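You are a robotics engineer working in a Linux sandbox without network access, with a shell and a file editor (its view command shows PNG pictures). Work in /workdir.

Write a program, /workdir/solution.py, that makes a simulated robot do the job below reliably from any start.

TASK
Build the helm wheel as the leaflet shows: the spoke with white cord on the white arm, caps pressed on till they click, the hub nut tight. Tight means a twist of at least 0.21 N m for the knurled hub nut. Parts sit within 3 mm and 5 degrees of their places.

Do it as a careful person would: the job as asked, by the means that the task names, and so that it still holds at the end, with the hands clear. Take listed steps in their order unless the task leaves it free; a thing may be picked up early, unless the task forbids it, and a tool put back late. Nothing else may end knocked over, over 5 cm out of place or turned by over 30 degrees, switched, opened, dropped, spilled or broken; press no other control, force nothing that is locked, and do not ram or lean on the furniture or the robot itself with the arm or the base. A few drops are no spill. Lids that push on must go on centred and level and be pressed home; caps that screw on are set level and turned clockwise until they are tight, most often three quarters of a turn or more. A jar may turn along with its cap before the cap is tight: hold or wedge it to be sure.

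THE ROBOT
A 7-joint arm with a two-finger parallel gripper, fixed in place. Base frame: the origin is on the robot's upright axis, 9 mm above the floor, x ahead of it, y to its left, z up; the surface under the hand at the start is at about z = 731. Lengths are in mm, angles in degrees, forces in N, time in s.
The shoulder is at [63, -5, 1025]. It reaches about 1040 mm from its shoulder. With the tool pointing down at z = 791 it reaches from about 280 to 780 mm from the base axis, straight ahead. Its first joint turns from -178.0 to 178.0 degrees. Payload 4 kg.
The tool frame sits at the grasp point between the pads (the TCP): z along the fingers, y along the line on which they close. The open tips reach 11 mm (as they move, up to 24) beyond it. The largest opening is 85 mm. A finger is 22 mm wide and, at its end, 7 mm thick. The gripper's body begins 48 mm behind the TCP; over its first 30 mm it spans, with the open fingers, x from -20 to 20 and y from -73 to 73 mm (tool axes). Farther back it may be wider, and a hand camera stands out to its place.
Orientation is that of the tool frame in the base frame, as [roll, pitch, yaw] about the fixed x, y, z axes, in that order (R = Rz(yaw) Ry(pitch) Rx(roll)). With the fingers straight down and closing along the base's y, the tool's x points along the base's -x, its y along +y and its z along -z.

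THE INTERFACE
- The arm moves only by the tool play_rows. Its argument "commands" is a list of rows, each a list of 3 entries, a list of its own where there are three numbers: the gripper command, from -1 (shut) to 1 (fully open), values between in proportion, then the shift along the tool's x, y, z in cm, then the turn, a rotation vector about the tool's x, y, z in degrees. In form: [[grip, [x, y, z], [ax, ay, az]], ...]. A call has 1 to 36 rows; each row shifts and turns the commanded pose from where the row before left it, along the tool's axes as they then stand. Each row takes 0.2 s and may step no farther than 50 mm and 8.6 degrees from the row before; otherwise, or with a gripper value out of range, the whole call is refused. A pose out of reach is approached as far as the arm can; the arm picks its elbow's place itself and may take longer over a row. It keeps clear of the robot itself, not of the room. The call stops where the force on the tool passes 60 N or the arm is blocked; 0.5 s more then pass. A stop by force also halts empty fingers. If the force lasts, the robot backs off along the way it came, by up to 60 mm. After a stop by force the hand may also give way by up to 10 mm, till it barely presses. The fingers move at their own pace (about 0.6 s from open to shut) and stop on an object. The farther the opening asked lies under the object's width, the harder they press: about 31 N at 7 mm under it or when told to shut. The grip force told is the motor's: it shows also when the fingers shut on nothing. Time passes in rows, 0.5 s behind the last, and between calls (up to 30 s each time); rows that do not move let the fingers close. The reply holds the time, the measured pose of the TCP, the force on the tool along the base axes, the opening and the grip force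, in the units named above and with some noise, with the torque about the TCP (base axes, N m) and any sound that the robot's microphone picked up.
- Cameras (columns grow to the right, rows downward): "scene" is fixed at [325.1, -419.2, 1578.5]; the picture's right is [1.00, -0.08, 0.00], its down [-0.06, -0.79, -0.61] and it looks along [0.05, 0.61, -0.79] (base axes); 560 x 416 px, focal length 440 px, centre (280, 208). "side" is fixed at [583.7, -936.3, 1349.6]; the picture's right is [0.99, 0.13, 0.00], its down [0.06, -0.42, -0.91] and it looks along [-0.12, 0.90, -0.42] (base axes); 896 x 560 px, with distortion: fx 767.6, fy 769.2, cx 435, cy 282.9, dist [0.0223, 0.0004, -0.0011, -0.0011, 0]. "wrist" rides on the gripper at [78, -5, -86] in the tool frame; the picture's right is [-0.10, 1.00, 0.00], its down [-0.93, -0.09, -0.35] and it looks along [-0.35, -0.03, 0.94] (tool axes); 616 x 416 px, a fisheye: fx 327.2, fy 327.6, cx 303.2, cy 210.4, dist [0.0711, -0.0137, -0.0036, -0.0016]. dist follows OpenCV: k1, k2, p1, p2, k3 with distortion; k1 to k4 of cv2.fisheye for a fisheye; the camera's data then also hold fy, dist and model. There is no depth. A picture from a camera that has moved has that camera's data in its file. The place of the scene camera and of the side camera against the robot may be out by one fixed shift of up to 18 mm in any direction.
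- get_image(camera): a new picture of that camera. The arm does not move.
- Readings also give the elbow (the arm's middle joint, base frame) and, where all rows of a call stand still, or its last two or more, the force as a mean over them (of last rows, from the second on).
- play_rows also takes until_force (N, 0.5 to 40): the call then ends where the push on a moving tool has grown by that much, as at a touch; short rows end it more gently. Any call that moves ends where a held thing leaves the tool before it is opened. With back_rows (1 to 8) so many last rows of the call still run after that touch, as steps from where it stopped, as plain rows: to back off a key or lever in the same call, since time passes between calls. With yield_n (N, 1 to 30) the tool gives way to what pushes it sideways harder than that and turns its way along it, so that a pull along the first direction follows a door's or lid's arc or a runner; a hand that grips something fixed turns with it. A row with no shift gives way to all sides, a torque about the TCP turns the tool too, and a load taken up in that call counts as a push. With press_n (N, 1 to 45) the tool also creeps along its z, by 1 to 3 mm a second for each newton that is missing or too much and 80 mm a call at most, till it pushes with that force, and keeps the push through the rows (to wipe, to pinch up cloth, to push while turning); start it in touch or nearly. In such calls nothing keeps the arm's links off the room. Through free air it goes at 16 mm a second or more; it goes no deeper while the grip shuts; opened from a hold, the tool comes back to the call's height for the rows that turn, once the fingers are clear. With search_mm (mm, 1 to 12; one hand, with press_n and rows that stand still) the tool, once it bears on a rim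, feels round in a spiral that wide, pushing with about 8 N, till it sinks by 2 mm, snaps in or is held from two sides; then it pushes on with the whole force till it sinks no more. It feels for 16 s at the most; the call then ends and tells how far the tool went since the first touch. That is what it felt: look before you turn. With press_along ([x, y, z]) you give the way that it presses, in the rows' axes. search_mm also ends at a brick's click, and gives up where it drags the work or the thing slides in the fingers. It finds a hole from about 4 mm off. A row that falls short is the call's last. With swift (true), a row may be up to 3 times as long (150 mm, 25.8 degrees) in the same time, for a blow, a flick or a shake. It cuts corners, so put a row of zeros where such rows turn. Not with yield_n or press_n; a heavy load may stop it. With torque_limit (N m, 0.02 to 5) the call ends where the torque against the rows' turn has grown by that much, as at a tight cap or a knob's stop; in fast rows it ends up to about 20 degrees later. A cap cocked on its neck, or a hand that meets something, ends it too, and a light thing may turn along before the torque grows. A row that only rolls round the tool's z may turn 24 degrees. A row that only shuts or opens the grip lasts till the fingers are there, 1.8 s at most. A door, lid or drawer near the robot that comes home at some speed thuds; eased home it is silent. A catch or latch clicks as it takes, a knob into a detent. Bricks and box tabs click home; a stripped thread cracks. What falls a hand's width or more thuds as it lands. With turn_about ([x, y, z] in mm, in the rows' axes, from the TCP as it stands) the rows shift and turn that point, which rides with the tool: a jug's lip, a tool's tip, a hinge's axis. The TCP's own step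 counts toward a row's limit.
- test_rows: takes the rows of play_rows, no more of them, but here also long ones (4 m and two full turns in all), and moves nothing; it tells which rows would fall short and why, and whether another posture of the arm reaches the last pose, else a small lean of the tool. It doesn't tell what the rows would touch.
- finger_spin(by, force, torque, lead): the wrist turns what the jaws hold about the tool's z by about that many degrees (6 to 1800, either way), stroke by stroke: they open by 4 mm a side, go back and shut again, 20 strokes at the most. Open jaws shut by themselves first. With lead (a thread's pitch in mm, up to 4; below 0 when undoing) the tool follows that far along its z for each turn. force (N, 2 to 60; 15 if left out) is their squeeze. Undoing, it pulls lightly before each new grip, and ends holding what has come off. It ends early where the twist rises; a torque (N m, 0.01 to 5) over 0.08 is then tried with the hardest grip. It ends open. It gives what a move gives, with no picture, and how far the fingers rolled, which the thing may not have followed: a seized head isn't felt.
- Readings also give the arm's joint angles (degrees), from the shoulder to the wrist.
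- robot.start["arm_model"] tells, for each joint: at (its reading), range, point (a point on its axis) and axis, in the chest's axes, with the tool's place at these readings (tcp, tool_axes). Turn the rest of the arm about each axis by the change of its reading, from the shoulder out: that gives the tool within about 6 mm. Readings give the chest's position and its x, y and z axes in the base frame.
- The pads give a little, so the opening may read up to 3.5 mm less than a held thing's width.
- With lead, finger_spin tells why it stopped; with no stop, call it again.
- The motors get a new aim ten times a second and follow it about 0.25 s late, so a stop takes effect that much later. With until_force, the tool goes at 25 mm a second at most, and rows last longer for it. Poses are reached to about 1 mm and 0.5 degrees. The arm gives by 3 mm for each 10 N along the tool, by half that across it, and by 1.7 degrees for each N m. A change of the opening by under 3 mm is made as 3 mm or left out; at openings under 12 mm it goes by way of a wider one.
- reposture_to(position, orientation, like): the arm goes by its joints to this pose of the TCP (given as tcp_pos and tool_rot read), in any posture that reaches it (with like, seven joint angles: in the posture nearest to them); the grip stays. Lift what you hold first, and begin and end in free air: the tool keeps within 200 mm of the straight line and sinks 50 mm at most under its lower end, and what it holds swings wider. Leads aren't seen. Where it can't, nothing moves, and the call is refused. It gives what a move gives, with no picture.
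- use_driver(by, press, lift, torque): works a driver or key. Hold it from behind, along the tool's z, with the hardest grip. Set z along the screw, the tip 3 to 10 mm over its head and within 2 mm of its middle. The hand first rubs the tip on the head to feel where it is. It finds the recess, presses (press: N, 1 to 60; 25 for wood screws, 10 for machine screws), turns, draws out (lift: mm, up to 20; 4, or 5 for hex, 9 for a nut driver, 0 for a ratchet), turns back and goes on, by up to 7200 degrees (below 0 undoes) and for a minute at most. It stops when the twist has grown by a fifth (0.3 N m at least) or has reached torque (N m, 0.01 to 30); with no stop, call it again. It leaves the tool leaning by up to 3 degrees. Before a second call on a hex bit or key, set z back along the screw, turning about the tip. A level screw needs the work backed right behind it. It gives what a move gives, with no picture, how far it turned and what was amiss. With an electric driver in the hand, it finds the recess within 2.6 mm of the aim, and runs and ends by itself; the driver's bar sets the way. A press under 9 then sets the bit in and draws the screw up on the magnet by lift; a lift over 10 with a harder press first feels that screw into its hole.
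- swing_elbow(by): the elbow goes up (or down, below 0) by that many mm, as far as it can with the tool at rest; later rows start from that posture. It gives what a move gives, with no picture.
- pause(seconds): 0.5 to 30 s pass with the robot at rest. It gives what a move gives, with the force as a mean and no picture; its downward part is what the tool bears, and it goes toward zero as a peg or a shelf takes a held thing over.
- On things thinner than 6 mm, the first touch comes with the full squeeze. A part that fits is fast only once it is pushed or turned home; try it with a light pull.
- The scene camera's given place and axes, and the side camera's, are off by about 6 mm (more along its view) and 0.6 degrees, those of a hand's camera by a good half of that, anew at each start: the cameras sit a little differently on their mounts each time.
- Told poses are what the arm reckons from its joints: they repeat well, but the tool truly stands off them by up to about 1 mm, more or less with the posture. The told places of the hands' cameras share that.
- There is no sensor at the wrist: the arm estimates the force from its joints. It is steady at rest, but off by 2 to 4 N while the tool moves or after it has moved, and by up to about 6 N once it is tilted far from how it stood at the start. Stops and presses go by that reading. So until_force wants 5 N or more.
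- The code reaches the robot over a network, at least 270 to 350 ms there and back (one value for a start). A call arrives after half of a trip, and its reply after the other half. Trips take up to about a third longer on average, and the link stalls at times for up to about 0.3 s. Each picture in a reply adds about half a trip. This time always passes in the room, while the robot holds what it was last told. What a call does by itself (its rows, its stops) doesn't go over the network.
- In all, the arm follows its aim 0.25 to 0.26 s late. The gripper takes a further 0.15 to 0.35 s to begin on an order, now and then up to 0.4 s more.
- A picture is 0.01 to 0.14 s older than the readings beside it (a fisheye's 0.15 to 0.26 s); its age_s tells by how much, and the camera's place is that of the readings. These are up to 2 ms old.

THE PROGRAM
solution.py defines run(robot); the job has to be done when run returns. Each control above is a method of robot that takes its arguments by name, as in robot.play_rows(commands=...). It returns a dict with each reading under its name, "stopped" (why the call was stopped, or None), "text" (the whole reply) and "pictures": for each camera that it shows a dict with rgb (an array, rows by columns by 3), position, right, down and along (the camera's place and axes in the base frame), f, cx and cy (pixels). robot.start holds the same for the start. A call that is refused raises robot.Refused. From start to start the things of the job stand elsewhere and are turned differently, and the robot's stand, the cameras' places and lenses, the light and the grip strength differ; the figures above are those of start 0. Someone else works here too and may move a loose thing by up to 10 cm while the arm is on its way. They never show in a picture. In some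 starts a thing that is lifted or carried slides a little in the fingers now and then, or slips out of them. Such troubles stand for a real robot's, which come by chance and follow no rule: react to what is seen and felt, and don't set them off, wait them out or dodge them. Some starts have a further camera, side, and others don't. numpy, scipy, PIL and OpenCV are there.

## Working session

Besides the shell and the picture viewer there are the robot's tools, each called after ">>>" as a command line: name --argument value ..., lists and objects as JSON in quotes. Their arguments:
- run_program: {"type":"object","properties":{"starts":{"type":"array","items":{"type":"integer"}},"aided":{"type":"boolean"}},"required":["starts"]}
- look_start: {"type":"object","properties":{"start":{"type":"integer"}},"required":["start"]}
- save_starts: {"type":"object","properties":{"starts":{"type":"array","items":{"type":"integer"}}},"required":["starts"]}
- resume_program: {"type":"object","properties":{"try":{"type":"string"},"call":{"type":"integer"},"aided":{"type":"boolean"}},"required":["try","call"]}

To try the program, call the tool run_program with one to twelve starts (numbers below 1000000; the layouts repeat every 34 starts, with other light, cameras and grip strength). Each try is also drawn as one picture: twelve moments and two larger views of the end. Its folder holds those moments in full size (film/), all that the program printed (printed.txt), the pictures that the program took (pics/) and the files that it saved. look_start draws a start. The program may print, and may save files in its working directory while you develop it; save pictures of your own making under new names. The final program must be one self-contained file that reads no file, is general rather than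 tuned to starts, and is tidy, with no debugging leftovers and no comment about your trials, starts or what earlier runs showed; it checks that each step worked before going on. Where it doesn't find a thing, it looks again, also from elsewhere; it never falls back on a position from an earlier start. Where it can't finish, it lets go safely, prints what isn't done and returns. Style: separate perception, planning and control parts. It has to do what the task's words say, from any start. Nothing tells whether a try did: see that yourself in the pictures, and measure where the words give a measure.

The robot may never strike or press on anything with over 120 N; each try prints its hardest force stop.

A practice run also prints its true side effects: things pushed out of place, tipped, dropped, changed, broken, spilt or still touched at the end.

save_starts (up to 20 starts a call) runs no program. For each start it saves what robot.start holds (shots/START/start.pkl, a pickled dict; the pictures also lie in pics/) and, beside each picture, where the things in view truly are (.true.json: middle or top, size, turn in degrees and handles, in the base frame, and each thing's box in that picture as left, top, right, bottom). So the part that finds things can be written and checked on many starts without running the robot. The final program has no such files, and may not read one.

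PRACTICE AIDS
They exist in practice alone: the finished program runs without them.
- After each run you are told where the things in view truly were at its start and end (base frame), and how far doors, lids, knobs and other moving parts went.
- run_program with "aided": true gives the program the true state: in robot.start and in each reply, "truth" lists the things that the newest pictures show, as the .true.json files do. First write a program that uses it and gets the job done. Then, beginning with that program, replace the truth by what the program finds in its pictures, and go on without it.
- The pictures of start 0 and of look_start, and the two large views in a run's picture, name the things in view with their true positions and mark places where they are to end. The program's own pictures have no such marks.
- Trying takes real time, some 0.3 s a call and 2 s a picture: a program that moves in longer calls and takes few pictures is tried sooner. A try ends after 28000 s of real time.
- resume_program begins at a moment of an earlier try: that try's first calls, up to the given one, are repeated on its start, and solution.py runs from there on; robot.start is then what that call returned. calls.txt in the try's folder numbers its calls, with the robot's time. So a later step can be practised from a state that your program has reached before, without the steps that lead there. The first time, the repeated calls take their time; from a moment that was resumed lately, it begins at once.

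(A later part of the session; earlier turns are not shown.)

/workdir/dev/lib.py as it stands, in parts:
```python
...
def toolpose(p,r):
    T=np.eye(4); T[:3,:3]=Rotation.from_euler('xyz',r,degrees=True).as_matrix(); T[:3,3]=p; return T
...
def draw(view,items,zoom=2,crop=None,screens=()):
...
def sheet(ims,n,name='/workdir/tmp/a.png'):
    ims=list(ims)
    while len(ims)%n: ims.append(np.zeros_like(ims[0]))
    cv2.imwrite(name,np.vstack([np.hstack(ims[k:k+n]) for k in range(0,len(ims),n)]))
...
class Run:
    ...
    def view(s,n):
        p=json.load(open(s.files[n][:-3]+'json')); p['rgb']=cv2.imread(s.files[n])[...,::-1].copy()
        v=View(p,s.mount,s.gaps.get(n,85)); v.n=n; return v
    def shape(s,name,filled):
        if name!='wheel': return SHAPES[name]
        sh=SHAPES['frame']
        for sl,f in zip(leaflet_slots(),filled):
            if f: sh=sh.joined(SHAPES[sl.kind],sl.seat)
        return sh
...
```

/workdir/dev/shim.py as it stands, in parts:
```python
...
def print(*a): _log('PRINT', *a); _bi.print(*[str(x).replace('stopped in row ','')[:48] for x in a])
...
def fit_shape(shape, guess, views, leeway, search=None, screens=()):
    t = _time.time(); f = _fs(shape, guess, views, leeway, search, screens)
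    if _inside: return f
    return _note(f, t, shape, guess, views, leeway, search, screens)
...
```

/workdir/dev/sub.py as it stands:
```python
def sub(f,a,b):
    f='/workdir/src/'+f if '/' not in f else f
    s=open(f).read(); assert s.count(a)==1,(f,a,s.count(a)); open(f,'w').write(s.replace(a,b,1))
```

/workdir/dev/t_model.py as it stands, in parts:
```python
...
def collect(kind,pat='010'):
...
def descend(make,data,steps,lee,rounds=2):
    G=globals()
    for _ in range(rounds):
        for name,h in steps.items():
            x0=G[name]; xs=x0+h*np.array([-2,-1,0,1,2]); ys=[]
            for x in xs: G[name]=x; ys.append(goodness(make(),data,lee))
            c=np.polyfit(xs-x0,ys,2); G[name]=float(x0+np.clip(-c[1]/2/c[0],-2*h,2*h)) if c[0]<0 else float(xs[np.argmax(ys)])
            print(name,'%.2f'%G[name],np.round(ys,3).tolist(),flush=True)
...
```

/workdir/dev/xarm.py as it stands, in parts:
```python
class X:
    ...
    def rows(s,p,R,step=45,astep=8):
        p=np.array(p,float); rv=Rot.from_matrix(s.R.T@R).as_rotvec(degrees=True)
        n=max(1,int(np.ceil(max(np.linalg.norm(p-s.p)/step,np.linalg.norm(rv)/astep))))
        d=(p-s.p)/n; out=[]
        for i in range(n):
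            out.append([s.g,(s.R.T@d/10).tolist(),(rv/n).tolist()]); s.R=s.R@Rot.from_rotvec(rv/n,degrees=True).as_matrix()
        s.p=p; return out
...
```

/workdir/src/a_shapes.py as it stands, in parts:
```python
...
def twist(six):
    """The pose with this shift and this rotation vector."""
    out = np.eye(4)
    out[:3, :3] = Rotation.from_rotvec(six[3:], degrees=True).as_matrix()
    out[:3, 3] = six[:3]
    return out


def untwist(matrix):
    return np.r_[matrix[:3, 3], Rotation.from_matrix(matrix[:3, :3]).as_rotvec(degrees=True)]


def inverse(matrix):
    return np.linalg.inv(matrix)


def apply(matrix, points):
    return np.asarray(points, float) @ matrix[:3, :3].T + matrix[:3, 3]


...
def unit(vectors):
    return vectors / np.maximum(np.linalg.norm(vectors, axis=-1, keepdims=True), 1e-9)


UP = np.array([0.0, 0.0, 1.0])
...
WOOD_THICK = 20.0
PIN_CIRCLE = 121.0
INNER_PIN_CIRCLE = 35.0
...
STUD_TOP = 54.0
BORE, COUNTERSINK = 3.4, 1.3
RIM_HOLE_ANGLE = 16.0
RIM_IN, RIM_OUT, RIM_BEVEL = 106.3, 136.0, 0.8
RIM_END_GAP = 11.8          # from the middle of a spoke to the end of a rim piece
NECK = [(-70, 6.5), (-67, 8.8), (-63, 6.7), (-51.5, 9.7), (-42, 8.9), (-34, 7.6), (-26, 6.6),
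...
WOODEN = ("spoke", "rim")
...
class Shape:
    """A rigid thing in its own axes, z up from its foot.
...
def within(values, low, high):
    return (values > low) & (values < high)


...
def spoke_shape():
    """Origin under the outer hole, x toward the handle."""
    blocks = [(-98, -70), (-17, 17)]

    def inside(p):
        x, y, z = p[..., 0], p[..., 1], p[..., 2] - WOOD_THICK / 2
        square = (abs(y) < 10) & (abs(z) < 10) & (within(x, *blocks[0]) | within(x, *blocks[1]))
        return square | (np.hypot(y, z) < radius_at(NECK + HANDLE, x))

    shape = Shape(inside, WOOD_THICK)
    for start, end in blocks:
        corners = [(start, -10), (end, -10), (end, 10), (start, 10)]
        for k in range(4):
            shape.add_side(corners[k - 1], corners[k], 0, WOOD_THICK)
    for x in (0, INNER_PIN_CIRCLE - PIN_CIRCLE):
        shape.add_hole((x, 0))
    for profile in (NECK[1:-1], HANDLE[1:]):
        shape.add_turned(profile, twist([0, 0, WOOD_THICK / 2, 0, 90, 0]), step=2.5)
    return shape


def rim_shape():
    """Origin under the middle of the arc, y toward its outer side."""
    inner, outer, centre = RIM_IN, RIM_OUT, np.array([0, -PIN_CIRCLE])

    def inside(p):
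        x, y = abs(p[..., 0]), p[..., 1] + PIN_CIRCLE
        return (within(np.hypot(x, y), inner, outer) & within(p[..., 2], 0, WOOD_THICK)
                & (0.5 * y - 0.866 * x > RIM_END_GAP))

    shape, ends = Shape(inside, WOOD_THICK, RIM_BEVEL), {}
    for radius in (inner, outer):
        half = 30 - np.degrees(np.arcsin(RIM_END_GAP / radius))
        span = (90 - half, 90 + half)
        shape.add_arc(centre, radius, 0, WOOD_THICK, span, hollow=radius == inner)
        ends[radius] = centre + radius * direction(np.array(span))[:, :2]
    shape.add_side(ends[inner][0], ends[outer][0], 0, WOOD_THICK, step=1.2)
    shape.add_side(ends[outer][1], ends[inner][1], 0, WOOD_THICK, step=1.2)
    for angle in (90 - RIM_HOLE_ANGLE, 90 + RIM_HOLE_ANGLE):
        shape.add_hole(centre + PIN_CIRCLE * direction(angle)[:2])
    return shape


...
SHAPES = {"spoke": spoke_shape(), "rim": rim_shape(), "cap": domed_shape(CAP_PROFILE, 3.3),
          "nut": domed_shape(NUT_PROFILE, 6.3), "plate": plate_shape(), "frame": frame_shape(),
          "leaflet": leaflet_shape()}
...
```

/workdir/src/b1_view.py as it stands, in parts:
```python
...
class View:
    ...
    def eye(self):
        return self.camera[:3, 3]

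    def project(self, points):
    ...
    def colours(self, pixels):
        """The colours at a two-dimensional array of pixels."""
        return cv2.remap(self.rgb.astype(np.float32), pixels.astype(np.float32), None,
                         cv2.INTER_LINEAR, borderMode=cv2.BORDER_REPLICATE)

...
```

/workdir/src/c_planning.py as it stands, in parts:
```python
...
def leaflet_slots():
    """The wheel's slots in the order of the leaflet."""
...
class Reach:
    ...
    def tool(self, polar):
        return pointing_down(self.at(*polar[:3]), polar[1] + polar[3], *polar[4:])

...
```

View /workdir/tmp/a.png

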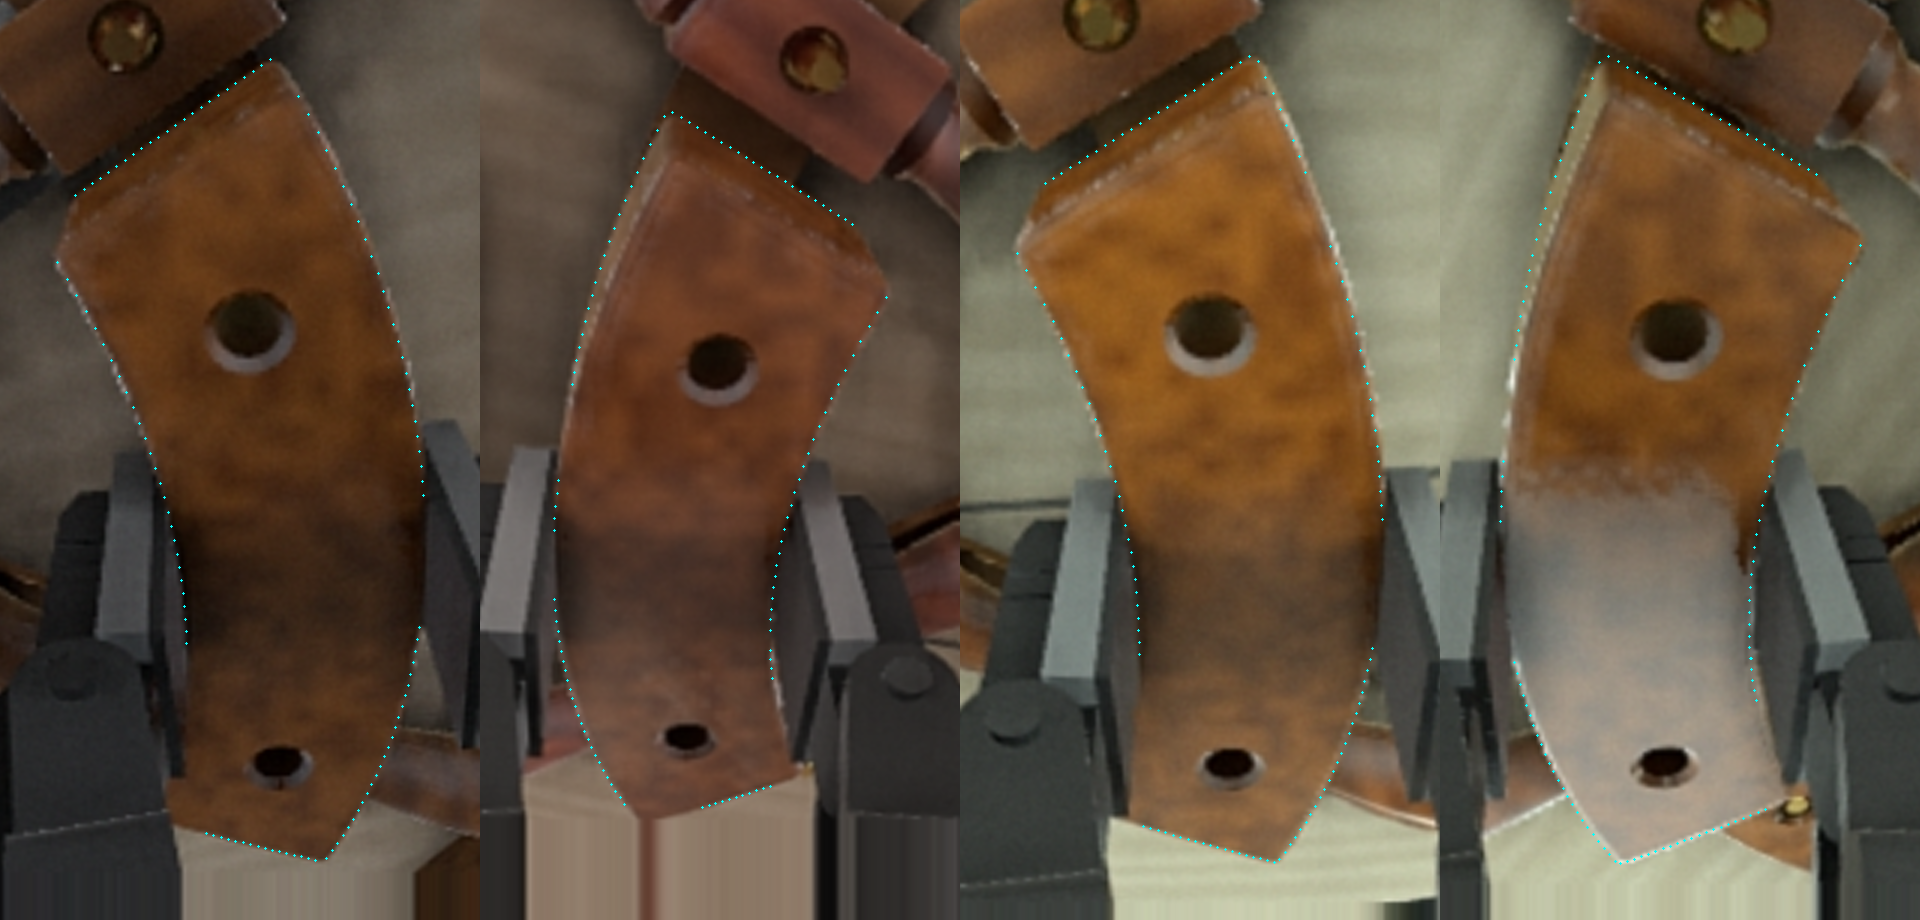

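```bash
cd /workdir && cat > tmp/t.py <<'EOF'
__name__='x'
exec(open('/workdir/dev/t_model.py').read())
import matplotlib; 
EOF
python3 tmp/t.py 2>&1 | tail -1; cat > tmp/t.py <<'EOF'
__name__='x'
exec(open('/workdir/dev/t_model.py').read())
BORE,COUNTERSINK,RIM_END_GAP,RIM_IN,RIM_OUT,RIM_BEVEL,RIM_HOLE_ANGLE=3.3,5,11.35,106.7,135.8,.6,16
sh=rim_shape(); rows=[]
for e in collect('rim'):
    v=e[1]; P=fit_shape(sh,e[2],[v],(2,1,.5,0,0,1)).place
    for sgn in(1,-1):
        c=np.array([sgn*121*np.sin(np.radians(16)),121*np.cos(np.radians(16))-121,20]); eye=apply(inverse(P),v.eye)-c
        u=unit(eye*[1,1,0]); w=np.cross(UP,u); t=np.linalg.norm(eye[:2])/eye[2]; s=np.arange(0,6,.05); ex=[]
        for d in(u,-u,w,-w):
            col=v.colours(v.project(apply(P,(c+u*t*.7*(abs(d@u)<.5)+s[:,None]*d)[None])))[0].sum(1)
            th=(col[:15].mean()+np.median(col[-25:]))/2; ex.append(s[np.argmax(col>th)])
        rows.append([t,u[0]*sgn,*ex,(ex[2]-ex[3])/2*w[1],e[0]=='seat'])
r=np.array(rows)
for lo,hi in((0,.28),(.28,.36),(.36,.45),(.45,.65),(.65,.9),(.9,1.2),(1.2,2)):
    k=within(r[:,0],lo,hi); print(k.sum(),np.median(r[k],0),(np.percentile(r[k],84,0)-np.percentile(r[k],16,0))[2:7]/2) if k.any() else 0
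EOF
python3 tmp/t.py
```

```text
ModuleNotFoundError: No module named 'matplotlib'
12 [0.15 0.82 3.6  1.93 2.35 2.23 0.2  0.  ] [2.03 0.65 0.78 0.55 0.44]
23 [0.31 0.99 4.05 3.6  2.65 2.7  0.35 0.  ] [0.33 0.21 0.57 0.77 0.26]
27 [0.37 1.   4.   3.5  3.1  2.95 0.17 0.  ] [0.27 0.19 0.4  0.64 0.34]
43 [0.56 0.99 3.95 3.25 3.5  3.5  0.32 1.  ] [0.23 0.21 0.73 0.53 0.36]
48 [ 0.85 -1.    3.78  2.75  3.55  3.3   0.5   0.  ] [0.2  0.31 0.67 0.56 0.29]
5 [ 1.18 -1.    4.2   2.85  3.65  3.75  0.4   1.  ] [0.38 0.6  0.7  0.43 0.22]
34 [ 1.29 -1.    4.1   2.68  3.43  3.4   0.3   1.  ] [0.27 1.   0.44 0.54 0.26]
```

```bash
cd /workdir && python3 - <<'EOF'
exec(open('dev/sub.py').read())
sub('a_shapes.py','BORE, COUNTERSINK = 3.4, 1.3','BORE, COUNTERSINK = 3.6, 0.6')
sub('a_shapes.py','106.3, 136.0, 0.8','106.42, 135.52, 0.6')
sub('a_shapes.py','RIM_END_GAP = 11.8','RIM_END_GAP = 11.2')
sub('a_shapes.py','blocks = [(-98, -70), (-17, 17)]','blocks = [(B0, B1), (B2, B3)]')
sub('a_shapes.py','''    shape = Shape(inside, WOOD_THICK)
    for start, end in blocks:
        corners = [(start, -10), (end, -10), (end, 10), (start, 10)]''','''    shape = Shape(inside, WOOD_THICK, SB)
    for start, end in blocks:
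        corners = [(start, -SW), (end, -SW), (end, SW), (start, SW)]''')
sub('a_shapes.py','RIM_HOLE_ANGLE = 16.0\n','RIM_HOLE_ANGLE = 16.0\nB0, B1, B2, B3, SW, SB = -98, -70, -17, 17, 10, 0.6\n')
EOF
cat > tmp/t.py <<'EOF'
__name__='x'
exec(open('/workdir/dev/t_model.py').read())
data=collect('spoke')[::3]; print(len(data),sum(e[0]=='seat' for e in data))
descend(spoke_shape,data,dict(SW=.15,SB=.25,B0=.4,B1=.4,B2=.4,B3=.4,INNER_PIN_CIRCLE=.3),(2,1,0.5,0,0,1),2)
sh=spoke_shape(); ims=[]
for e in [e for e in data if e[0]=='seat'][::3][:5]:
    f=fit_shape(sh,e[2],[e[1]],(2,1,.5,0,0,1)); ims.append(draw(e[1],[(sh,f.place,(255,255,0))],zoom=2.6,crop=(340,1080)))
sheet(ims,5)
EOF
python3 tmp/t.py
```

```text
28 10
SW 9.72 [0.646, 0.643, 0.63, 0.605, 0.575]
SB 0.73 [0.643, 0.645, 0.647, 0.646, 0.645]
B0 -97.71 [0.635, 0.636, 0.646, 0.648, 0.641]
B1 -70.11 [0.638, 0.645, 0.647, 0.637, 0.636]
B2 -16.24 [0.642, 0.644, 0.648, 0.648, 0.649]
B3 17.27 [0.637, 0.644, 0.65, 0.651, 0.646]
INNER_PIN_CIRCLE 35.60 [0.645, 0.647, 0.651, 0.651, 0.654]
SW 9.78 [0.612, 0.638, 0.654, 0.649, 0.636]
SB 0.48 [0.652, 0.654, 0.653, 0.649, 0.649]
B0 -97.74 [0.645, 0.649, 0.654, 0.651, 0.642]
B1 -70.21 [0.64, 0.647, 0.653, 0.643, 0.633]
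B2 -16.58 [0.653, 0.654, 0.654, 0.653, 0.653]
B3 17.10 [0.647, 0.651, 0.654, 0.648, 0.639]
INNER_PIN_CIRCLE 35.47 [0.654, 0.653, 0.654, 0.654, 0.652]
```

View /workdir/tmp/a.png

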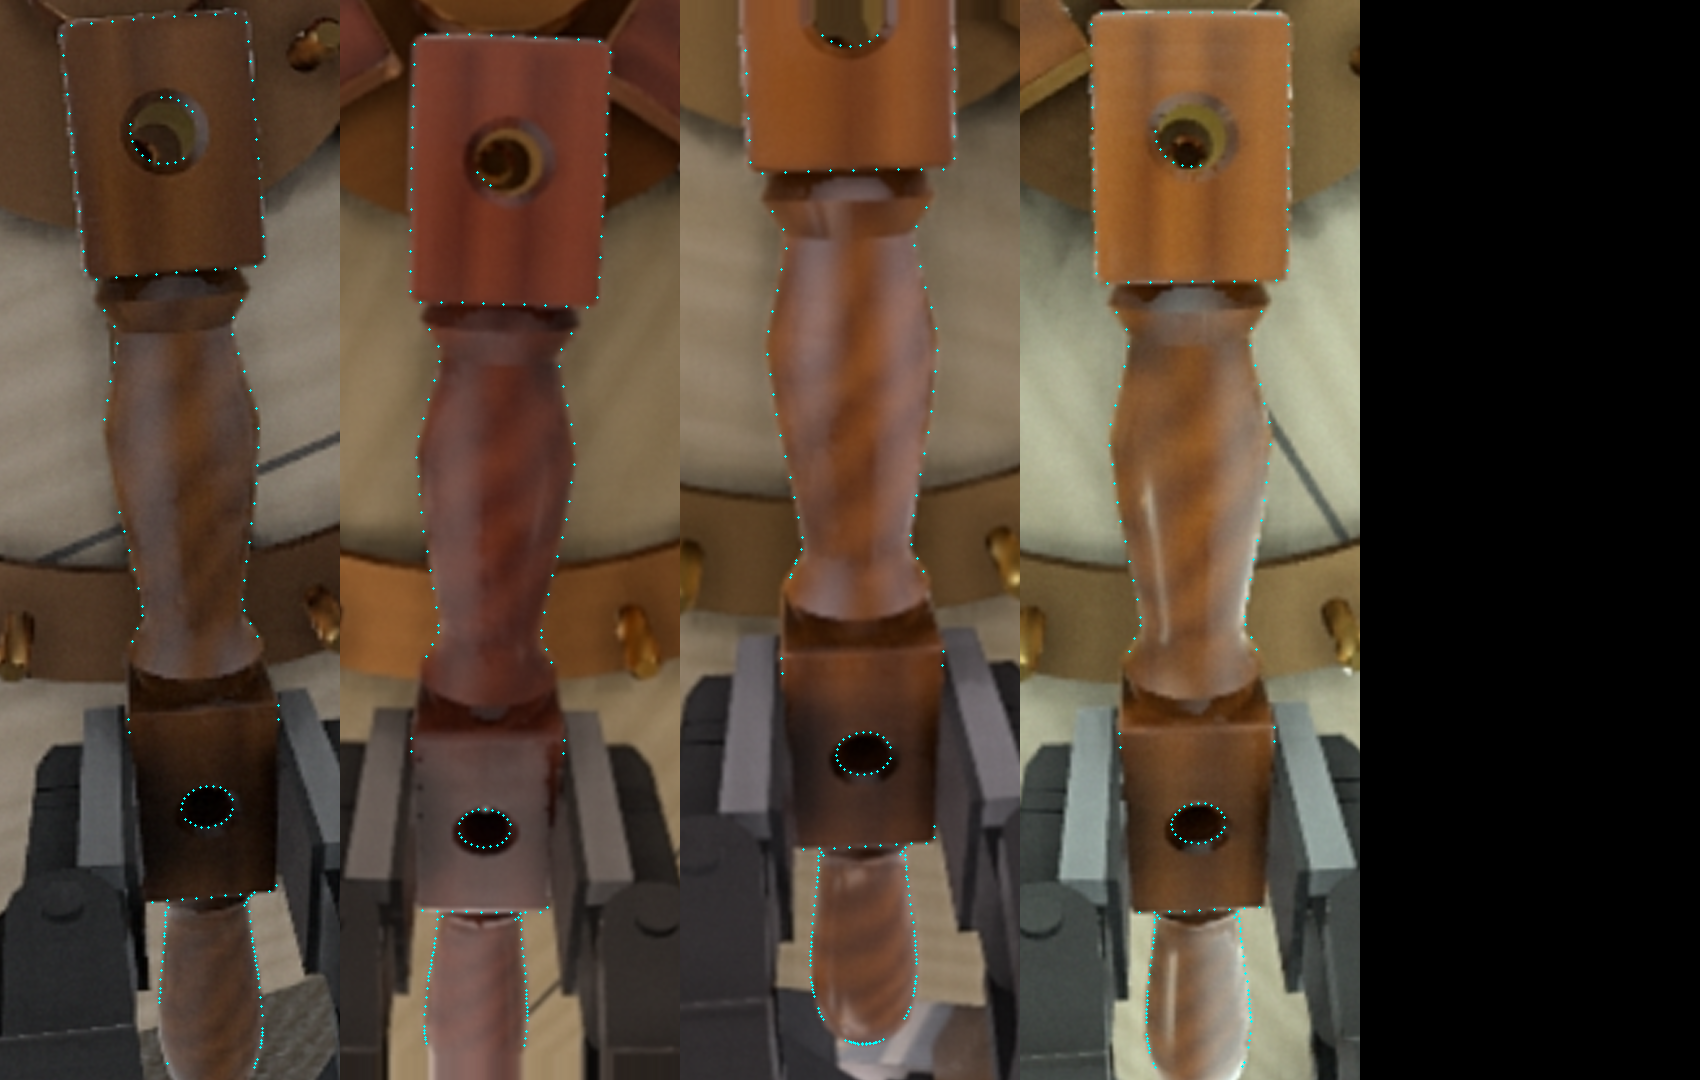

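```bash
cd /workdir && python3 - <<'EOF'
exec(open('dev/sub.py').read())
sub('a_shapes.py','blocks = [(B0, B1), (B2, B3)]','blocks, half = [(-97.8, -70.2), (-16.9, 16.9)], 9.8')
sub('a_shapes.py','''    shape = Shape(inside, WOOD_THICK, SB)
    for start, end in blocks:
        corners = [(start, -SW), (end, -SW), (end, SW), (start, SW)]''','''    shape = Shape(inside, WOOD_THICK, BEVEL)
    for start, end in blocks:
        corners = [(start, -half), (end, -half), (end, half), (start, half)]''')
sub('a_shapes.py','B0, B1, B2, B3, SW, SB = -98, -70, -17, 17, 10, 0.6\n','')
sub('a_shapes.py','RIM_IN, RIM_OUT, RIM_BEVEL = 106.42, 135.52, 0.6\n','')
sub('a_shapes.py','RIM_IN, RIM_OUT, np','106.45, 135.55, np')
sub('a_shapes.py','RIM_BEVEL','BEVEL')
sub('a_shapes.py','BORE, COUNTERSINK = 3.6, 0.6','BORE, COUNTERSINK, BEVEL = 3.6, 0.6, 0.6')
EOF
cat > dev/t_held.py <<'EOF'
exec(open('/workdir/dev/lib.py').read())
import re
slots={s.name:s for s in leaflet_slots()}
def fit_held2(kind,guess,view):
    wooden=kind in WOODEN
    slide=np.array([1,0,0,0,0,-np.degrees(1/PIN_CIRCLE)*(kind=='rim')])
    fits=[fit_shape(SHAPES[kind],guess@twist(s*slide),[view],(2,.5,.2,0,.2,.8*wooden),(2,0,0,0,0,0)) for s in(0,-4,4,-8,8)]
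    kept=max(fits,key=lambda f:f.quality)
    fits=[fit_shape(SHAPES[kind],guess@twist(s*slide)@twist([0,0,0,0,p,0]),[view],(2,.5,3,0,4,.8*wooden),(2,0,4,0,3,0)) for s in(0,-4,4,-8,8) for p in(0,-6,6)]
    return kept,max(fits,key=lambda f:f.quality)
kind=sys.argv[2]; A=[]
for d in sorted(glob.glob(f'/workdir/runs/{sys.argv[1]}*')):
    R=Run(d.split('/')[-1]); ctx=None
    for l in open(d+'/out.txt'):
        m=re.match(r'== seat (.*) \(',l)
        if m: name=m[1]; n=0
        m=re.match(r'#\d+ PIC (\d+)',l)
        if m: pic=int(m[1])
        m=re.match(r'#\d+ play_rows (until_force|press_n).*\| t[\d.]+ \[([^]]*)\] \[([^]]*)\]',l)
        if m: T=toolpose(*[[float(x) for x in m[k].split()] for k in (2,3)]); how=m[1][0]
        if 'DBG height' in l and kind in name:
            n+=1; a,b,w=[r for r in R.fits if r['pics']==[pic]][-3:]; v=R.view(pic)
            k,s=fit_held2(kind,a['guess'],v); h=s if s.quality>k.quality+.06 else k
            W=fit_shape(R.shape('wheel',w['filled']),w['guess'],[v],(1.5,1.5,.3,.05,.05,.7),w['search'],[(SHAPES[kind],h.place)])
            E=untwist(inverse(W.place@slots[name].seat)@T@inverse(v.tool)@h.place); c=np.sign(h.place[:3,0]@v.tool[:3,0])
            D=lambda f:(untwist(inverse(a['guess'])@f.place)[[0,2,4]]*[c,1,c]).round(1)
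            print(d[-7:].strip('_start'),name[-1],n,how,'pic',pic,'MISS' if E[2]>4 else 'ok  ',(E[[0,1,5]]*[c,1,1]).round(1),'kept %.2f'%k.quality,D(k)[0],'slid %.2f'%s.quality,D(s),'W %.2f'%W.quality)
EOF
python3 dev/t_held.py 010 rim | sed 's/  */ /g; s/\[ /[/g' | sort -k7,7 -k3,3 -s
```

```text
0 2 1 u pic 74 MISS [0.3 0.5 0.1] kept 0.91 -0.5 slid 0.92 [-0.6 0.1 0.8] W 0.85
0 5 1 u pic 81 MISS [-0.4 -0.2 0.2] kept 0.92 0.3 slid 0.96 [0.1 -0.7 0.6] W 0.84
1 3 1 u pic 74 MISS [0.9 0.1 0.3] kept 0.92 -0.3 slid 0.93 [-0.4 -0.3 0. ] W 0.78
1 2 1 u pic 78 MISS [0.5 -0.4 -0.2] kept 0.96 -1.0 slid 0.89 [-1. 0.4 0.5] W 0.87
1 5 1 u pic 88 MISS [0.8 0.4 -0.1] kept 0.93 1.2 slid 0.98 [1.3 0.7 -1. ] W 0.85
14 6 1 u pic 48 MISS [0.9 0.1 -0.1] kept 0.96 -0.1 slid 0.97 [-0.1 -0.1 -0.2] W 0.85
21 2 1 u pic 55 MISS [0.3 -0.3 -0.4] kept 0.91 -0.7 slid 0.90 [-0.9 -0.5 0.1] W 0.81
21 6 1 u pic 59 MISS [0.6 -0.1 -0.2] kept 0.94 -0.5 slid 0.94 [-0.7 -0.7 -0. ] W 0.79
21 1 1 u pic 63 MISS [-1.2 -0.2 0.4] kept 0.89 -0.2 slid 0.90 [-0.3 -0.6 -0.4] W 0.79
21 4 1 u pic 67 MISS [1.5 0.2 -0.7] kept 0.76 1.3 slid 0.78 [-0.7 0.5 0.3] W 0.80
22 4 1 u pic 45 MISS [0.5 0.1 0.4] kept 0.96 -0.8 slid 0.96 [-0.8 0. -0.1] W 0.88
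22 6 1 u pic 49 MISS [-0.5 0.8 -0.1] kept 0.95 0.1 slid 0.96 [-0. -0.3 0.3] W 0.83
22 5 1 u pic 53 MISS [-0.6 0.1 0.2] kept 0.90 -0.2 slid 0.89 [-0.1 0.6 0.3] W 0.86
22 3 1 u pic 57 MISS [0.2 0.3 -0.1] kept 0.91 -0.3 slid 0.92 [-0.3 0.4 0.2] W 0.87
3 5 1 u pic 64 MISS [0.1 -0.3 -0.1] kept 0.89 -0.9 slid 0.89 [-0.7 0.9 0.5] W 0.76
3 6 1 u pic 68 MISS [0.2 -0.3 0. ] kept 0.89 -0.9 slid 0.90 [-0.9 0.1 0.3] W 0.80
3 3 1 u pic 86 MISS [-0.3 0.8 0. ] kept 0.90 -0.7 slid 0.89 [-0.5 0.6 -0.2] W 0.80
3 2 1 u pic 90 MISS [-0.1 -0.6 -0.1] kept 0.88 0.4 slid 0.86 [0.3 0.3 -1.6] W 0.83
4 6 1 u pic 64 MISS [0.1 0.4 -0.4] kept 0.88 -0.5 slid 0.89 [-0.5 -0.1 -0.5] W 0.84
4 5 1 u pic 68 MISS [-3.6 0.6 -2.1] kept 0.90 -1.1 slid 0.94 [-1.1 -0.4 -1. ] W 0.86
1 5 2 p pic 89 MISS [1.1 0. -0.2] kept 0.86 1.1 slid 0.97 [0.8 0.8 2. ] W 0.85
0 6 1 u pic 59 ok [0.1 -0.2 -0.1] kept 0.96 -0.7 slid 0.95 [-0.9 -0.5 0.4] W 0.84
0 1 1 u pic 62 ok [0.6 0.4 0.1] kept 0.96 -0.7 slid 0.97 [-0.8 -0.3 -0.1] W 0.86
0 4 1 u pic 65 ok [0.3 0.4 0.1] kept 0.80 1.5 slid 0.96 [-0.9 -2. -0.7] W 0.82
0 3 1 u pic 78 ok [0.7 0.8 -0. ] kept 0.72 2.4 slid 0.95 [-0.7 -3.3 -0.3] W 0.82
1 4 1 u pic 65 ok [-0.1 -0.3 0.1] kept 0.92 -0.8 slid 0.95 [-1.1 -0.6 0.2] W 0.83
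1 6 1 u pic 82 ok [-0.3 0.2 0.1] kept 0.94 -0.9 slid 0.95 [-1.3 -0.8 0.2] W 0.85
1 1 1 u pic 85 ok [-0.3 0.2 -0. ] kept 0.97 1.1 slid 0.99 [1. -0.2 -0.5] W 0.85
14 2 1 u pic 42 ok [0.2 0.1 0.2] kept 0.93 0.1 slid 0.97 [0.3 0.2 -0.6] W 0.86
14 1 1 u pic 45 ok [0.2 0.4 0.3] kept 0.91 -0.0 slid 0.94 [-0.1 -0.3 -0.3] W 0.83
14 4 1 u pic 52 ok [0. -0.1 -0.3] kept 0.92 -0.5 slid 0.94 [-0.6 -0.3 -0.4] W 0.86
14 5 1 u pic 55 ok [0.3 -0.2 0.3] kept 0.90 0.4 slid 0.95 [0.8 -0.8 -2.7] W 0.87
14 3 1 u pic 58 ok [-0.1 -0.5 -0.1] kept 0.96 3.1 slid 0.96 [3. 0.3 0.2] W 0.86
21 5 1 u pic 52 ok [0.4 0. 0.2] kept 0.86 -0.3 slid 0.90 [-0.3 -0.3 -0.5] W 0.79
21 3 1 u pic 71 ok [0.4 0.1 -0.1] kept 0.92 0.8 slid 0.93 [0.7 -1. -0.5] W 0.79
22 1 1 u pic 42 ok [0.1 0.3 -0. ] kept 0.93 -0.4 slid 0.99 [-0.8 -0.8 0.2] W 0.86
22 2 1 u pic 61 ok [-0. -0.1 -0.2] kept 0.91 -0.3 slid 0.90 [-0.5 0.2 0.9] W 0.86
3 1 1 u pic 58 ok [0. -0.3 -0.1] kept 0.92 -0.8 slid 0.91 [-0.9 -0.2 0.3] W 0.78
3 4 1 u pic 61 ok [-0.1 0.5 0.3] kept 0.93 -0.8 slid 0.91 [-0.6 0.6 -0.1] W 0.76
4 1 1 u pic 52 ok [-0.2 0.4 0.1] kept 0.91 -0.4 slid 0.92 [-0.5 -0.2 0.1] W 0.84
4 4 1 u pic 55 ok [0.2 0.3 0.1] kept 0.95 -0.4 slid 0.92 [-0.3 0.4 -0. ] W 0.84
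4 2 1 u pic 58 ok [-0. -0.1 -0.2] kept 0.90 -0.4 slid 0.90 [-0.2 0.5 0.1] W 0.79
4 3 1 u pic 61 ok [0.1 -0.6 0. ] kept 0.95 -0.5 slid 0.95 [-0.7 -0.6 0.2] W 0.80
9 2 1 u pic 53 ok [-0.7 0.1 0.1] kept 0.93 -0.6 slid 0.96 [-0.7 -0.2 0.2] W 0.83
9 5 1 u pic 56 ok [0.1 0.3 0.1] kept 0.93 -1.2 slid 0.93 [-1.1 0.3 -0. ] W 0.82
9 3 1 u pic 59 ok [-0.4 0.3 0.1] kept 0.94 -0.9 slid 0.93 [-1. -0.2 0.1] W 0.83
9 6 1 u pic 62 ok [-0.4 0.2 0. ] kept 0.95 -1.2 slid 0.95 [-1. 0.3 -0.2] W 0.82
9 1 1 u pic 65 ok [-0. 0.4 0. ] kept 0.92 -0.8 slid 0.92 [-0.9 -0.3 0.1] W 0.81
9 4 1 u pic 68 ok [-0.5 0.5 -0.1] kept 0.81 -1.2 slid 0.85 [-0.9 0.7 -0.7] W 0.85
0 2 2 p pic 75 ok [-0.1 0.1 -0.1] kept 0.79 -0.3 slid 0.99 [-0.5 0.3 1.7] W 0.85
0 5 2 p pic 82 ok [0.5 0.4 0.6] kept 0.90 -0.4 slid 0.96 [-0.6 -0.3 1.4] W 0.84
1 3 2 u pic 75 ok [0.9 0.6 -0.1] kept 0.65 2.2 slid 0.95 [-1.1 0.7 6.8] W 0.78
1 2 2 p pic 79 ok [0.3 -0.4 -0.5] kept 0.92 -0.9 slid 0.93 [-1.2 0. 1.4] W 0.87
14 6 2 u pic 49 ok [0.8 -0.6 0.2] kept 0.75 -0.0 slid 0.96 [-0.3 0.2 2. ] W 0.83
21 2 2 u pic 56 ok [0.1 0. -0.3] kept 0.59 -5.2 slid 0.90 [-1.7 0.3 6.3] W 0.84
21 6 2 u pic 60 ok [0.5 -0.4 0.5] kept 0.71 -0.9 slid 0.94 [-1. -0.3 2.6] W 0.80
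21 1 2 u pic 64 ok [0.4 -0.5 0. ] kept 0.90 -0.2 slid 0.92 [-0.4 -0.4 0.3] W 0.77
21 4 2 u pic 68 ok [0.8 0.4 0. ] kept 0.79 -0.7 slid 0.75 [-5.6 -2.4 1.4] W 0.79
22 4 2 p pic 46 ok [1.4 -0.7 0.8] kept 0.72 -3.2 slid 0.94 [-1.5 -0.1 3.8] W 0.85
22 6 2 u pic 50 ok [0.1 -0.2 -0.1] kept 0.90 0.3 slid 0.96 [-0. -0.1 1. ] W 0.82
22 5 2 u pic 54 ok [0.3 -0.2 -0.1] kept 0.88 -0.1 slid 0.87 [-0.2 0.7 1.3] W 0.85
22 3 2 p pic 58 ok [-1.8 1.7 0.2] kept 0.82 -0.4 slid 0.91 [-0.6 0.5 2.1] W 0.84
3 5 2 u pic 65 ok [0.2 -0.3 0.1] kept 0.60 -2.4 slid 0.90 [-1. 0.9 3.1] W 0.76
3 6 2 p pic 69 ok [-8.8 5.6 -0.8] kept 0.56 -0.7 slid 0.91 [-1.1 1.5 4.9] W 0.79
3 3 2 p pic 87 ok [0.3 0.5 -0.4] kept 0.93 -0.7 slid 0.90 [-0.8 0.3 1.1] W 0.79
3 2 2 u pic 91 ok [0.3 0.2 -0.7] kept 0.89 1.5 slid 0.78 [1.4 2.9 -0.1] W 0.83
4 6 2 u pic 65 ok [0.1 -0.1 0. ] kept 0.69 -0.4 slid 0.92 [-0.7 0. 1.7] W 0.84
4 5 2 u pic 69 ok [-0.3 -0.2 -0.4] kept 0.93 -1.2 slid 0.96 [-1.1 0.3 -0.4] W 0.85
1 5 3 p pic 90 ok [0. -0.2 -0.8] kept 0.91 -0.3 slid 0.97 [-0. 0.9 4.5] W 0.88
```

```bash
cd /workdir && for s in 0 1; do echo START $s; grep -E '^== (pick|seat|set_down|look_around|recover|shift|find_wheel)|SETBACK in (pick|seat|set_down|recover|look)|left the tool' runs/010_start$s/out.txt | grep -v -e '== recover' -e find_wheel -e 'SETBACK.*left the' | sed -E 's/ q\[[^]]*\]//; s/ M\[[^]]*\]//; s/; the commanded.*//; s/play_rows//; s/  */ /g' | cut -c1-190; done
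```

```text
START 0
== shift_frame [-12.12 -7. 0. ] (189s)
== look_around [338.5 382.61 731.32] (216s)
== pick grasp(spoke*@345,658/-134 s0.80 -> king spoke cost=18 open=34 polar=[717. 67. 760. -21. 8. -0.]) (233s)
== seat king spoke (244s)
== pick grasp(spoke@148,655/-68 s0.85 -> spoke 4 cost=7 open=34 polar=[661. 82. 759. 29. 0. 0.]) (286s)
== seat spoke 4 (298s)
== pick grasp(spoke@148,543/-43 s0.82 -> spoke 5 cost=8 open=34 polar=[550. 81. 759. 57. 0. -0.]) (335s)
== seat spoke 5 (345s)
== pick grasp(spoke@55,473/-66 s0.79 -> spoke 3 cost=11 open=34 polar=[473. 91. 759. 24. 0. -0.]) (388s)
== seat spoke 3 (399s)
== pick grasp(spoke@431,80/-62 s0.76 -> spoke 1 cost=15 open=34 polar=[379. 12. 759. 106. 0. 0.]) (438s)
== SETBACK in pick the fingers missed the spoke
== look_around [431. 79.2 759.6] (454s)
== pick grasp(spoke@471,112/-57 s0.78 -> spoke 1 cost=15 open=34 polar=[426. 15. 759. 108. 0. 0.]) (475s)
== seat spoke 1 (488s)
== pick grasp(spoke@321,779/-174 s0.76 -> spoke 2 cost=85 open=38 polar=[815. 72. 763. -65. 24. 14.]) (537s)
== seat spoke 2 (554s)
#236 n=30 g=0 d=[166.0 123.2 32.7] | t518.2 [308.4 684.0 802.3] [-168.7 -23.8 -32.2] F[1.1 1.1 1.3] gap0.0 gf21.9 stopped in row 11: the held thing left the tool
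PRINT spoke: stopped in row 11: the held thing left the tool
== look_around [308.5 684. 802.2] (564s)
== pick grasp(spoke@339,779/165 s0.73 -> spoke 2 cost=127 open=48 polar=[821. 70. 763. -65. 24. 14.]) (582s)
== seat spoke 2 (595s)
== pick grasp(rim@661,223/-67 s0.89 -> rim piece 6 cost=12 open=44 polar=[641. 20. 758. 93. 0. 0.]) (639s)
== seat rim piece 6 (656s)
== pick grasp(rim@501,-55/130 s0.81 -> rim piece 1 cost=13 open=44 polar=[444. -7. 758. -43. -0. 0.]) (692s)
== seat rim piece 1 (703s)
== pick grasp(rim@123,470/-66 s0.80 -> rim piece 4 cost=15 open=44 polar=[ 474. 82. 758. -149. -0. -0.]) (744s)
== seat rim piece 4 (759s)
== pick grasp(rim@566,-13/143 s0.79 -> rim piece 2 cost=15 open=44 polar=[506. -1. 758. -35. -0. -0.]) (800s)
#361 n=2 g=0 d=[0.0 0.0 -30.0] | t762.4 [566.9 -12.8 789.7] [179.8 -0.1 -36.8] F[-0.4 0.5 0.0] gap8.8 gf2.3 stopped in row 2: the held thing left the tool
PRINT rim: stopped in row 2: the held thing left the tool
== look_around [566.9 -12.8 789.5] (816s)
== pick grasp(rim@566,-10/147 s0.83 -> rim piece 2 cost=14 open=44 polar=[506. -1. 758. -32. -0. 0.]) (837s)
== seat rim piece 2 (848s)
== pick grasp(rim@603,191/-67 s0.74 -> rim piece 3 cost=16 open=44 polar=[576. 19. 758. -86. 0. -0.]) (916s)
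== seat rim piece 3 (930s)
== pick grasp(rim@298,160/-41 s0.75 -> rim piece 5 cost=38 open=38 polar=[286. 34. 760. -75. 8. -0.]) (967s)
== seat rim piece 5 (977s)
== pick grasp(cap@562,-174/0 s0.95 -> cap 6 cost=3 open=30 polar=[531. -19. 758. 4. 0. -0.]) (1070s)
== seat cap 6 (1083s)
== pick grasp(cap@488,-115/-0 s0.93 -> cap 5 cost=4 open=30 polar=[444. -15. 758. 0. 0. -0.]) (1141s)
== seat cap 5 (1152s)
== pick grasp(cap@525,305/0 s0.91 -> cap 1 cost=7 open=30 polar=[556. 33. 758. -3. -0. -0.]) (1220s)
== seat cap 1 (1230s)
== pick grasp(cap@419,-16/-0 s0.88 -> cap 4 cost=8 open=30 polar=[359. -3. 758. 3. 0. 0.]) (1301s)
== seat cap 4 (1312s)
== pick grasp(cap@664,-33/0 s0.90 -> cap 2 cost=9 open=30 polar=[605. -3. 758. 3. 0. -0.]) (1397s)
== seat cap 2 (1410s)
== pick grasp(cap@348,73/0 s0.84 -> cap 3 cost=10 open=30 polar=[298. 14. 758. 1. 0. -0.]) (1504s)
== seat cap 3 (1514s)
== pick grasp(plate@739,93/0 s0.95 -> hub plate cost=8 open=43 polar=[686. 8. 762. 7. 0. -0.]) (1599s)
== seat hub plate (1611s)
== pick grasp(nut@745,257/-0 s0.85 -> None cost=84 open=46 polar=[730. 21. 758. 9. 8. -0.]) (1649s)
== set_down list (1660s)
== look_around [725.1 219.9 731.32] (1670s)
== pick grasp(nut@726,220/0 s0.74 -> hub nut cost=12 open=46 polar=[701. 18. 757. -3. -0. 0.]) (1687s)
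== seat hub nut (1696s)
== look_around [338.72 382.44 731.32] (2533s)
START 1
== pick grasp(rim@202,546/-140 s0.74 -> None cost=78 open=44 polar=[564. 75. 765. -36. -0. -0.]) (194s)
== set_down list (220s)
== look_around [149.05 689.95 738.4 ] (232s)
== pick grasp(spoke*@296,740/54 s0.66 -> king spoke cost=33 open=34 polar=[775. 72. 768. 162. -16. 0.]) (250s)
== seat king spoke (265s)
== pick grasp(spoke@114,334/-43 s0.77 -> spoke 2 cost=8 open=34 polar=[338. 81. 766. 56. 0. -0.]) (315s)
== seat spoke 2 (328s)
== pick grasp(spoke@518,160/-47 s0.78 -> spoke 1 cost=11 open=34 polar=[485. 19. 766. 114. 0. 0.]) (359s)
== seat spoke 1 (372s)
== pick grasp(spoke@695,309/138 s0.76 -> spoke 4 cost=14 open=34 polar=[706. 26. 766. -68. -0. -0.]) (413s)
== seat spoke 4 (424s)
#174 n=36 g=0 d=[-46.8 -1.2 -6.8] | t395.7 [684.2 303.9 797.4] [180.0 0.0 -24.9] F[-0.1 1.2 0.8] gap0.0 gf23.8 stopped in row 4: the held thing left the tool
PRINT spoke: stopped in row 4: the held thing left the tool
== look_around [684.2 304. 797.5] (430s)
== pick grasp(spoke@685,306/133 s0.75 -> spoke 4 cost=14 open=34 polar=[696. 26. 766. -73. -0. -0.]) (448s)
== seat spoke 4 (460s)
== pick grasp(spoke@10,636/-32 s0.63 -> spoke 5 cost=17 open=34 polar=[638. 95. 766. 54. 0. 0.]) (512s)
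== seat spoke 5 (524s)
== pick grasp(cap@425,290/0 s0.88 -> None cost=75 open=30 polar=[466. 39. 765. 6. 0. -0.]) (606s)
== set_down list (619s)
== look_around [370.56 216.59 738.4 ] (631s)
== pick grasp(spoke@89,549/46 s0.71 -> spoke 3 cost=14 open=34 polar=[550. 87. 766. 139. 0. 0.]) (650s)
== seat spoke 3 (669s)
#290 n=36 g=0 d=[-389.0 -179.8 -6.5] | t624.7 [-20.9 662.7 797.2] [179.8 -0.1 -107.9] F[-1.2 3.0 1.4] gap0.0 gf27.0 stopped in row 11: the held thing left the tool
PRINT spoke: stopped in row 11: the held thing left the tool
== look_around [-21.2 662.9 797.4] (676s)
== pick grasp(spoke@-17,652/67 s0.70 -> spoke 3 cost=15 open=34 polar=[656. 97. 766. 150. 0. 0.]) (698s)
== seat spoke 3 (712s)
== pick grasp(rim@463,123/136 s0.80 -> rim piece 4 cost=13 open=44 polar=[422. 17. 765. -61. -0. -0.]) (774s)
== seat rim piece 4 (789s)
== pick grasp(rim@148,689/-141 s0.76 -> rim piece 1 cost=15 open=44 polar=[694. 83. 765. 137. 0. -0.]) (824s)
== seat rim piece 1 (838s)
#369 n=36 g=0 d=[-173.9 -95.9 -0.9] | t785.5 [163.3 694.7 794.7] [-179.7 0.1 149.0] F[-2.7 3.3 0.1] gap0.0 gf17.8 stopped in row 15: the held thing left the tool
PRINT rim: stopped in row 15: the held thing left the tool
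== look_around [163.4 694.7 794.8] (846s)
== pick grasp(rim@398,99/-51 s0.79 -> rim piece 3 cost=15 open=44 polar=[352. 16. 765. 113. 0. -0.]) (865s)
== seat rim piece 3 (879s)
== pick grasp(rim@543,295/-29 s0.71 -> rim piece 2 cost=17 open=44 polar=[565. 31. 765. -60. -0. 0.]) (929s)
== seat rim piece 2 (939s)
== pick grasp(rim@557,216/-37 s0.78 -> rim piece 6 cost=15 open=44 polar=[542. 23. 765. -60. -0. 0.]) (1016s)
== seat rim piece 6 (1028s)
== pick grasp(rim@166,704/160 s0.78 -> rim piece 1 cost=21 open=44 polar=[712. 81. 767. 79. 8. -0.]) (1060s)
== seat rim piece 1 (1071s)
== pick grasp(rim@71,807/-72 s0.89 -> rim piece 5 cost=36 open=44 polar=[805. 89. 768. 19. 24. 0.]) (1105s)
== seat rim piece 5 (1115s)
== pick grasp(cap@476,33/-0 s0.88 -> cap 3 cost=5 open=30 polar=[417. 5. 765. -5. 0. -0.]) (1271s)
== seat cap 3 (1284s)
== pick grasp(cap@620,154/-0 s0.90 -> cap 4 cost=7 open=30 polar=[581. 15. 765. -0. -0. -0.]) (1342s)
== seat cap 4 (1353s)
== pick grasp(cap@645,-21/-0 s0.82 -> cap 2 cost=7 open=30 polar=[586. -2. 765. 2. 0. -0.]) (1422s)
== seat cap 2 (1432s)
== pick grasp(cap@663,134/0 s0.83 -> cap 5 cost=10 open=30 polar=[618. 13. 765. 2. 0. 0.]) (1493s)
== seat cap 5 (1505s)
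== pick grasp(cap@533,460/-0 s0.82 -> cap 1 cost=12 open=30 polar=[660. 44. 765. -44. -0. -0.]) (1580s)
== seat cap 1 (1590s)
== pick grasp(cap@371,217/-0 s0.66 -> cap 6 cost=15 open=30 polar=[379. 35. 765. -5. -0. 0.]) (1661s)
== seat cap 6 (1670s)
#720 n=36 g=0 d=[84.8 -174.0 -7.5] | t1424.1 [512.7 383.1 799.5] [179.8 -0.2 -10.9] F[-2.6 2.4 0.5] gap0.0 gf27.1 stopped in row 23: the held thing left the tool
PRINT cap: stopped in row 23: the held thing left the tool
== look_around [512.6 383.1 799.4] (1680s)
== pick grasp(cap!90@514,413/-159 s0.84 -> None cost=30 open=35 polar=[ 605. 42. 765. -165. -0. -0.]) (1698s)
== set_down list (1713s)
== look_around [527.6 368.88 744.1 ] (1743s)
== pick grasp(cap@533,366/-0 s0.69 -> cap 6 cost=14 open=30 polar=[598. 38. 765. 7. 0. 0.]) (1765s)
== seat cap 6 (1778s)
== SETBACK in seat the arm fell short
== set_down list (1785s)
== look_around [566.41 370.59 738.4 ] (1799s)
== look_around [578.4 371.5 798. ] (1819s)
== pick grasp(cap@567,371/-0 s0.65 -> cap 6 cost=15 open=30 polar=[628. 36. 765. -6. -0. -0.]) (1839s)
== seat cap 6 (1852s)
#819 n=36 g=0 d=[-193.7 67.4 -7.9] | t1630.6 [565.9 378.6 794.4] [179.9 -0.1 8.5] F[-2.9 2.5 1.1] gap0.0 gf24.4 stopped in row 5: the held thing left the tool
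PRINT cap: stopped in row 5: the held thing left the tool
== look_around [565.8 378.3 794.3] (1858s)
== pick grasp(cap!90@558,368/31 s0.64 -> None cost=13 open=30 polar=[611. 37. 765. 165. 0. -0.]) (1878s)
== set_down list (1892s)
== look_around [541.6 340.88 743.35] (1908s)
== pick grasp(cap!90@534,346/72 s0.56 -> None cost=13 open=30 polar=[586. 37. 765. 100. 0. -0.]) (1932s)
== set_down list (1945s)
== look_around [527.6 354.88 743.36] (1958s)
== pick grasp(cap!180@514,371/180 s0.77 -> None cost=6 open=30 polar=[589. 39. 766. 6. 0. 0.]) (1978s)
== set_down list (1989s)
== look_around [548.77 367.41 750.66] (2006s)
== pick grasp(cap!90@547,369/30 s0.67 -> None cost=8 open=30 polar=[619. 37. 765. -4. -0. -0.]) (2024s)
== set_down list (2034s)
#927 n=18 g=0 d=[-15.4 1.7 -3.1] | t1852.3 [553.4 372.3 794.9] [179.8 0.0 32.4] F[-2.9 1.3 1.7] gap0.0 gf26.8 stopped in row 1: the held thing left the tool
PRINT cap: stopped in row 1: the held thing left the tool
== look_around [553.4 372.3 795. ] (2039s)
== pick grasp(cap@592,398/-0 s0.77 -> cap 6 cost=13 open=30 polar=[665. 37. 765. -37. -0. -0.]) (2058s)
== SETBACK in pick the arm fell short
== SETBACK in recover the arm fell short
```

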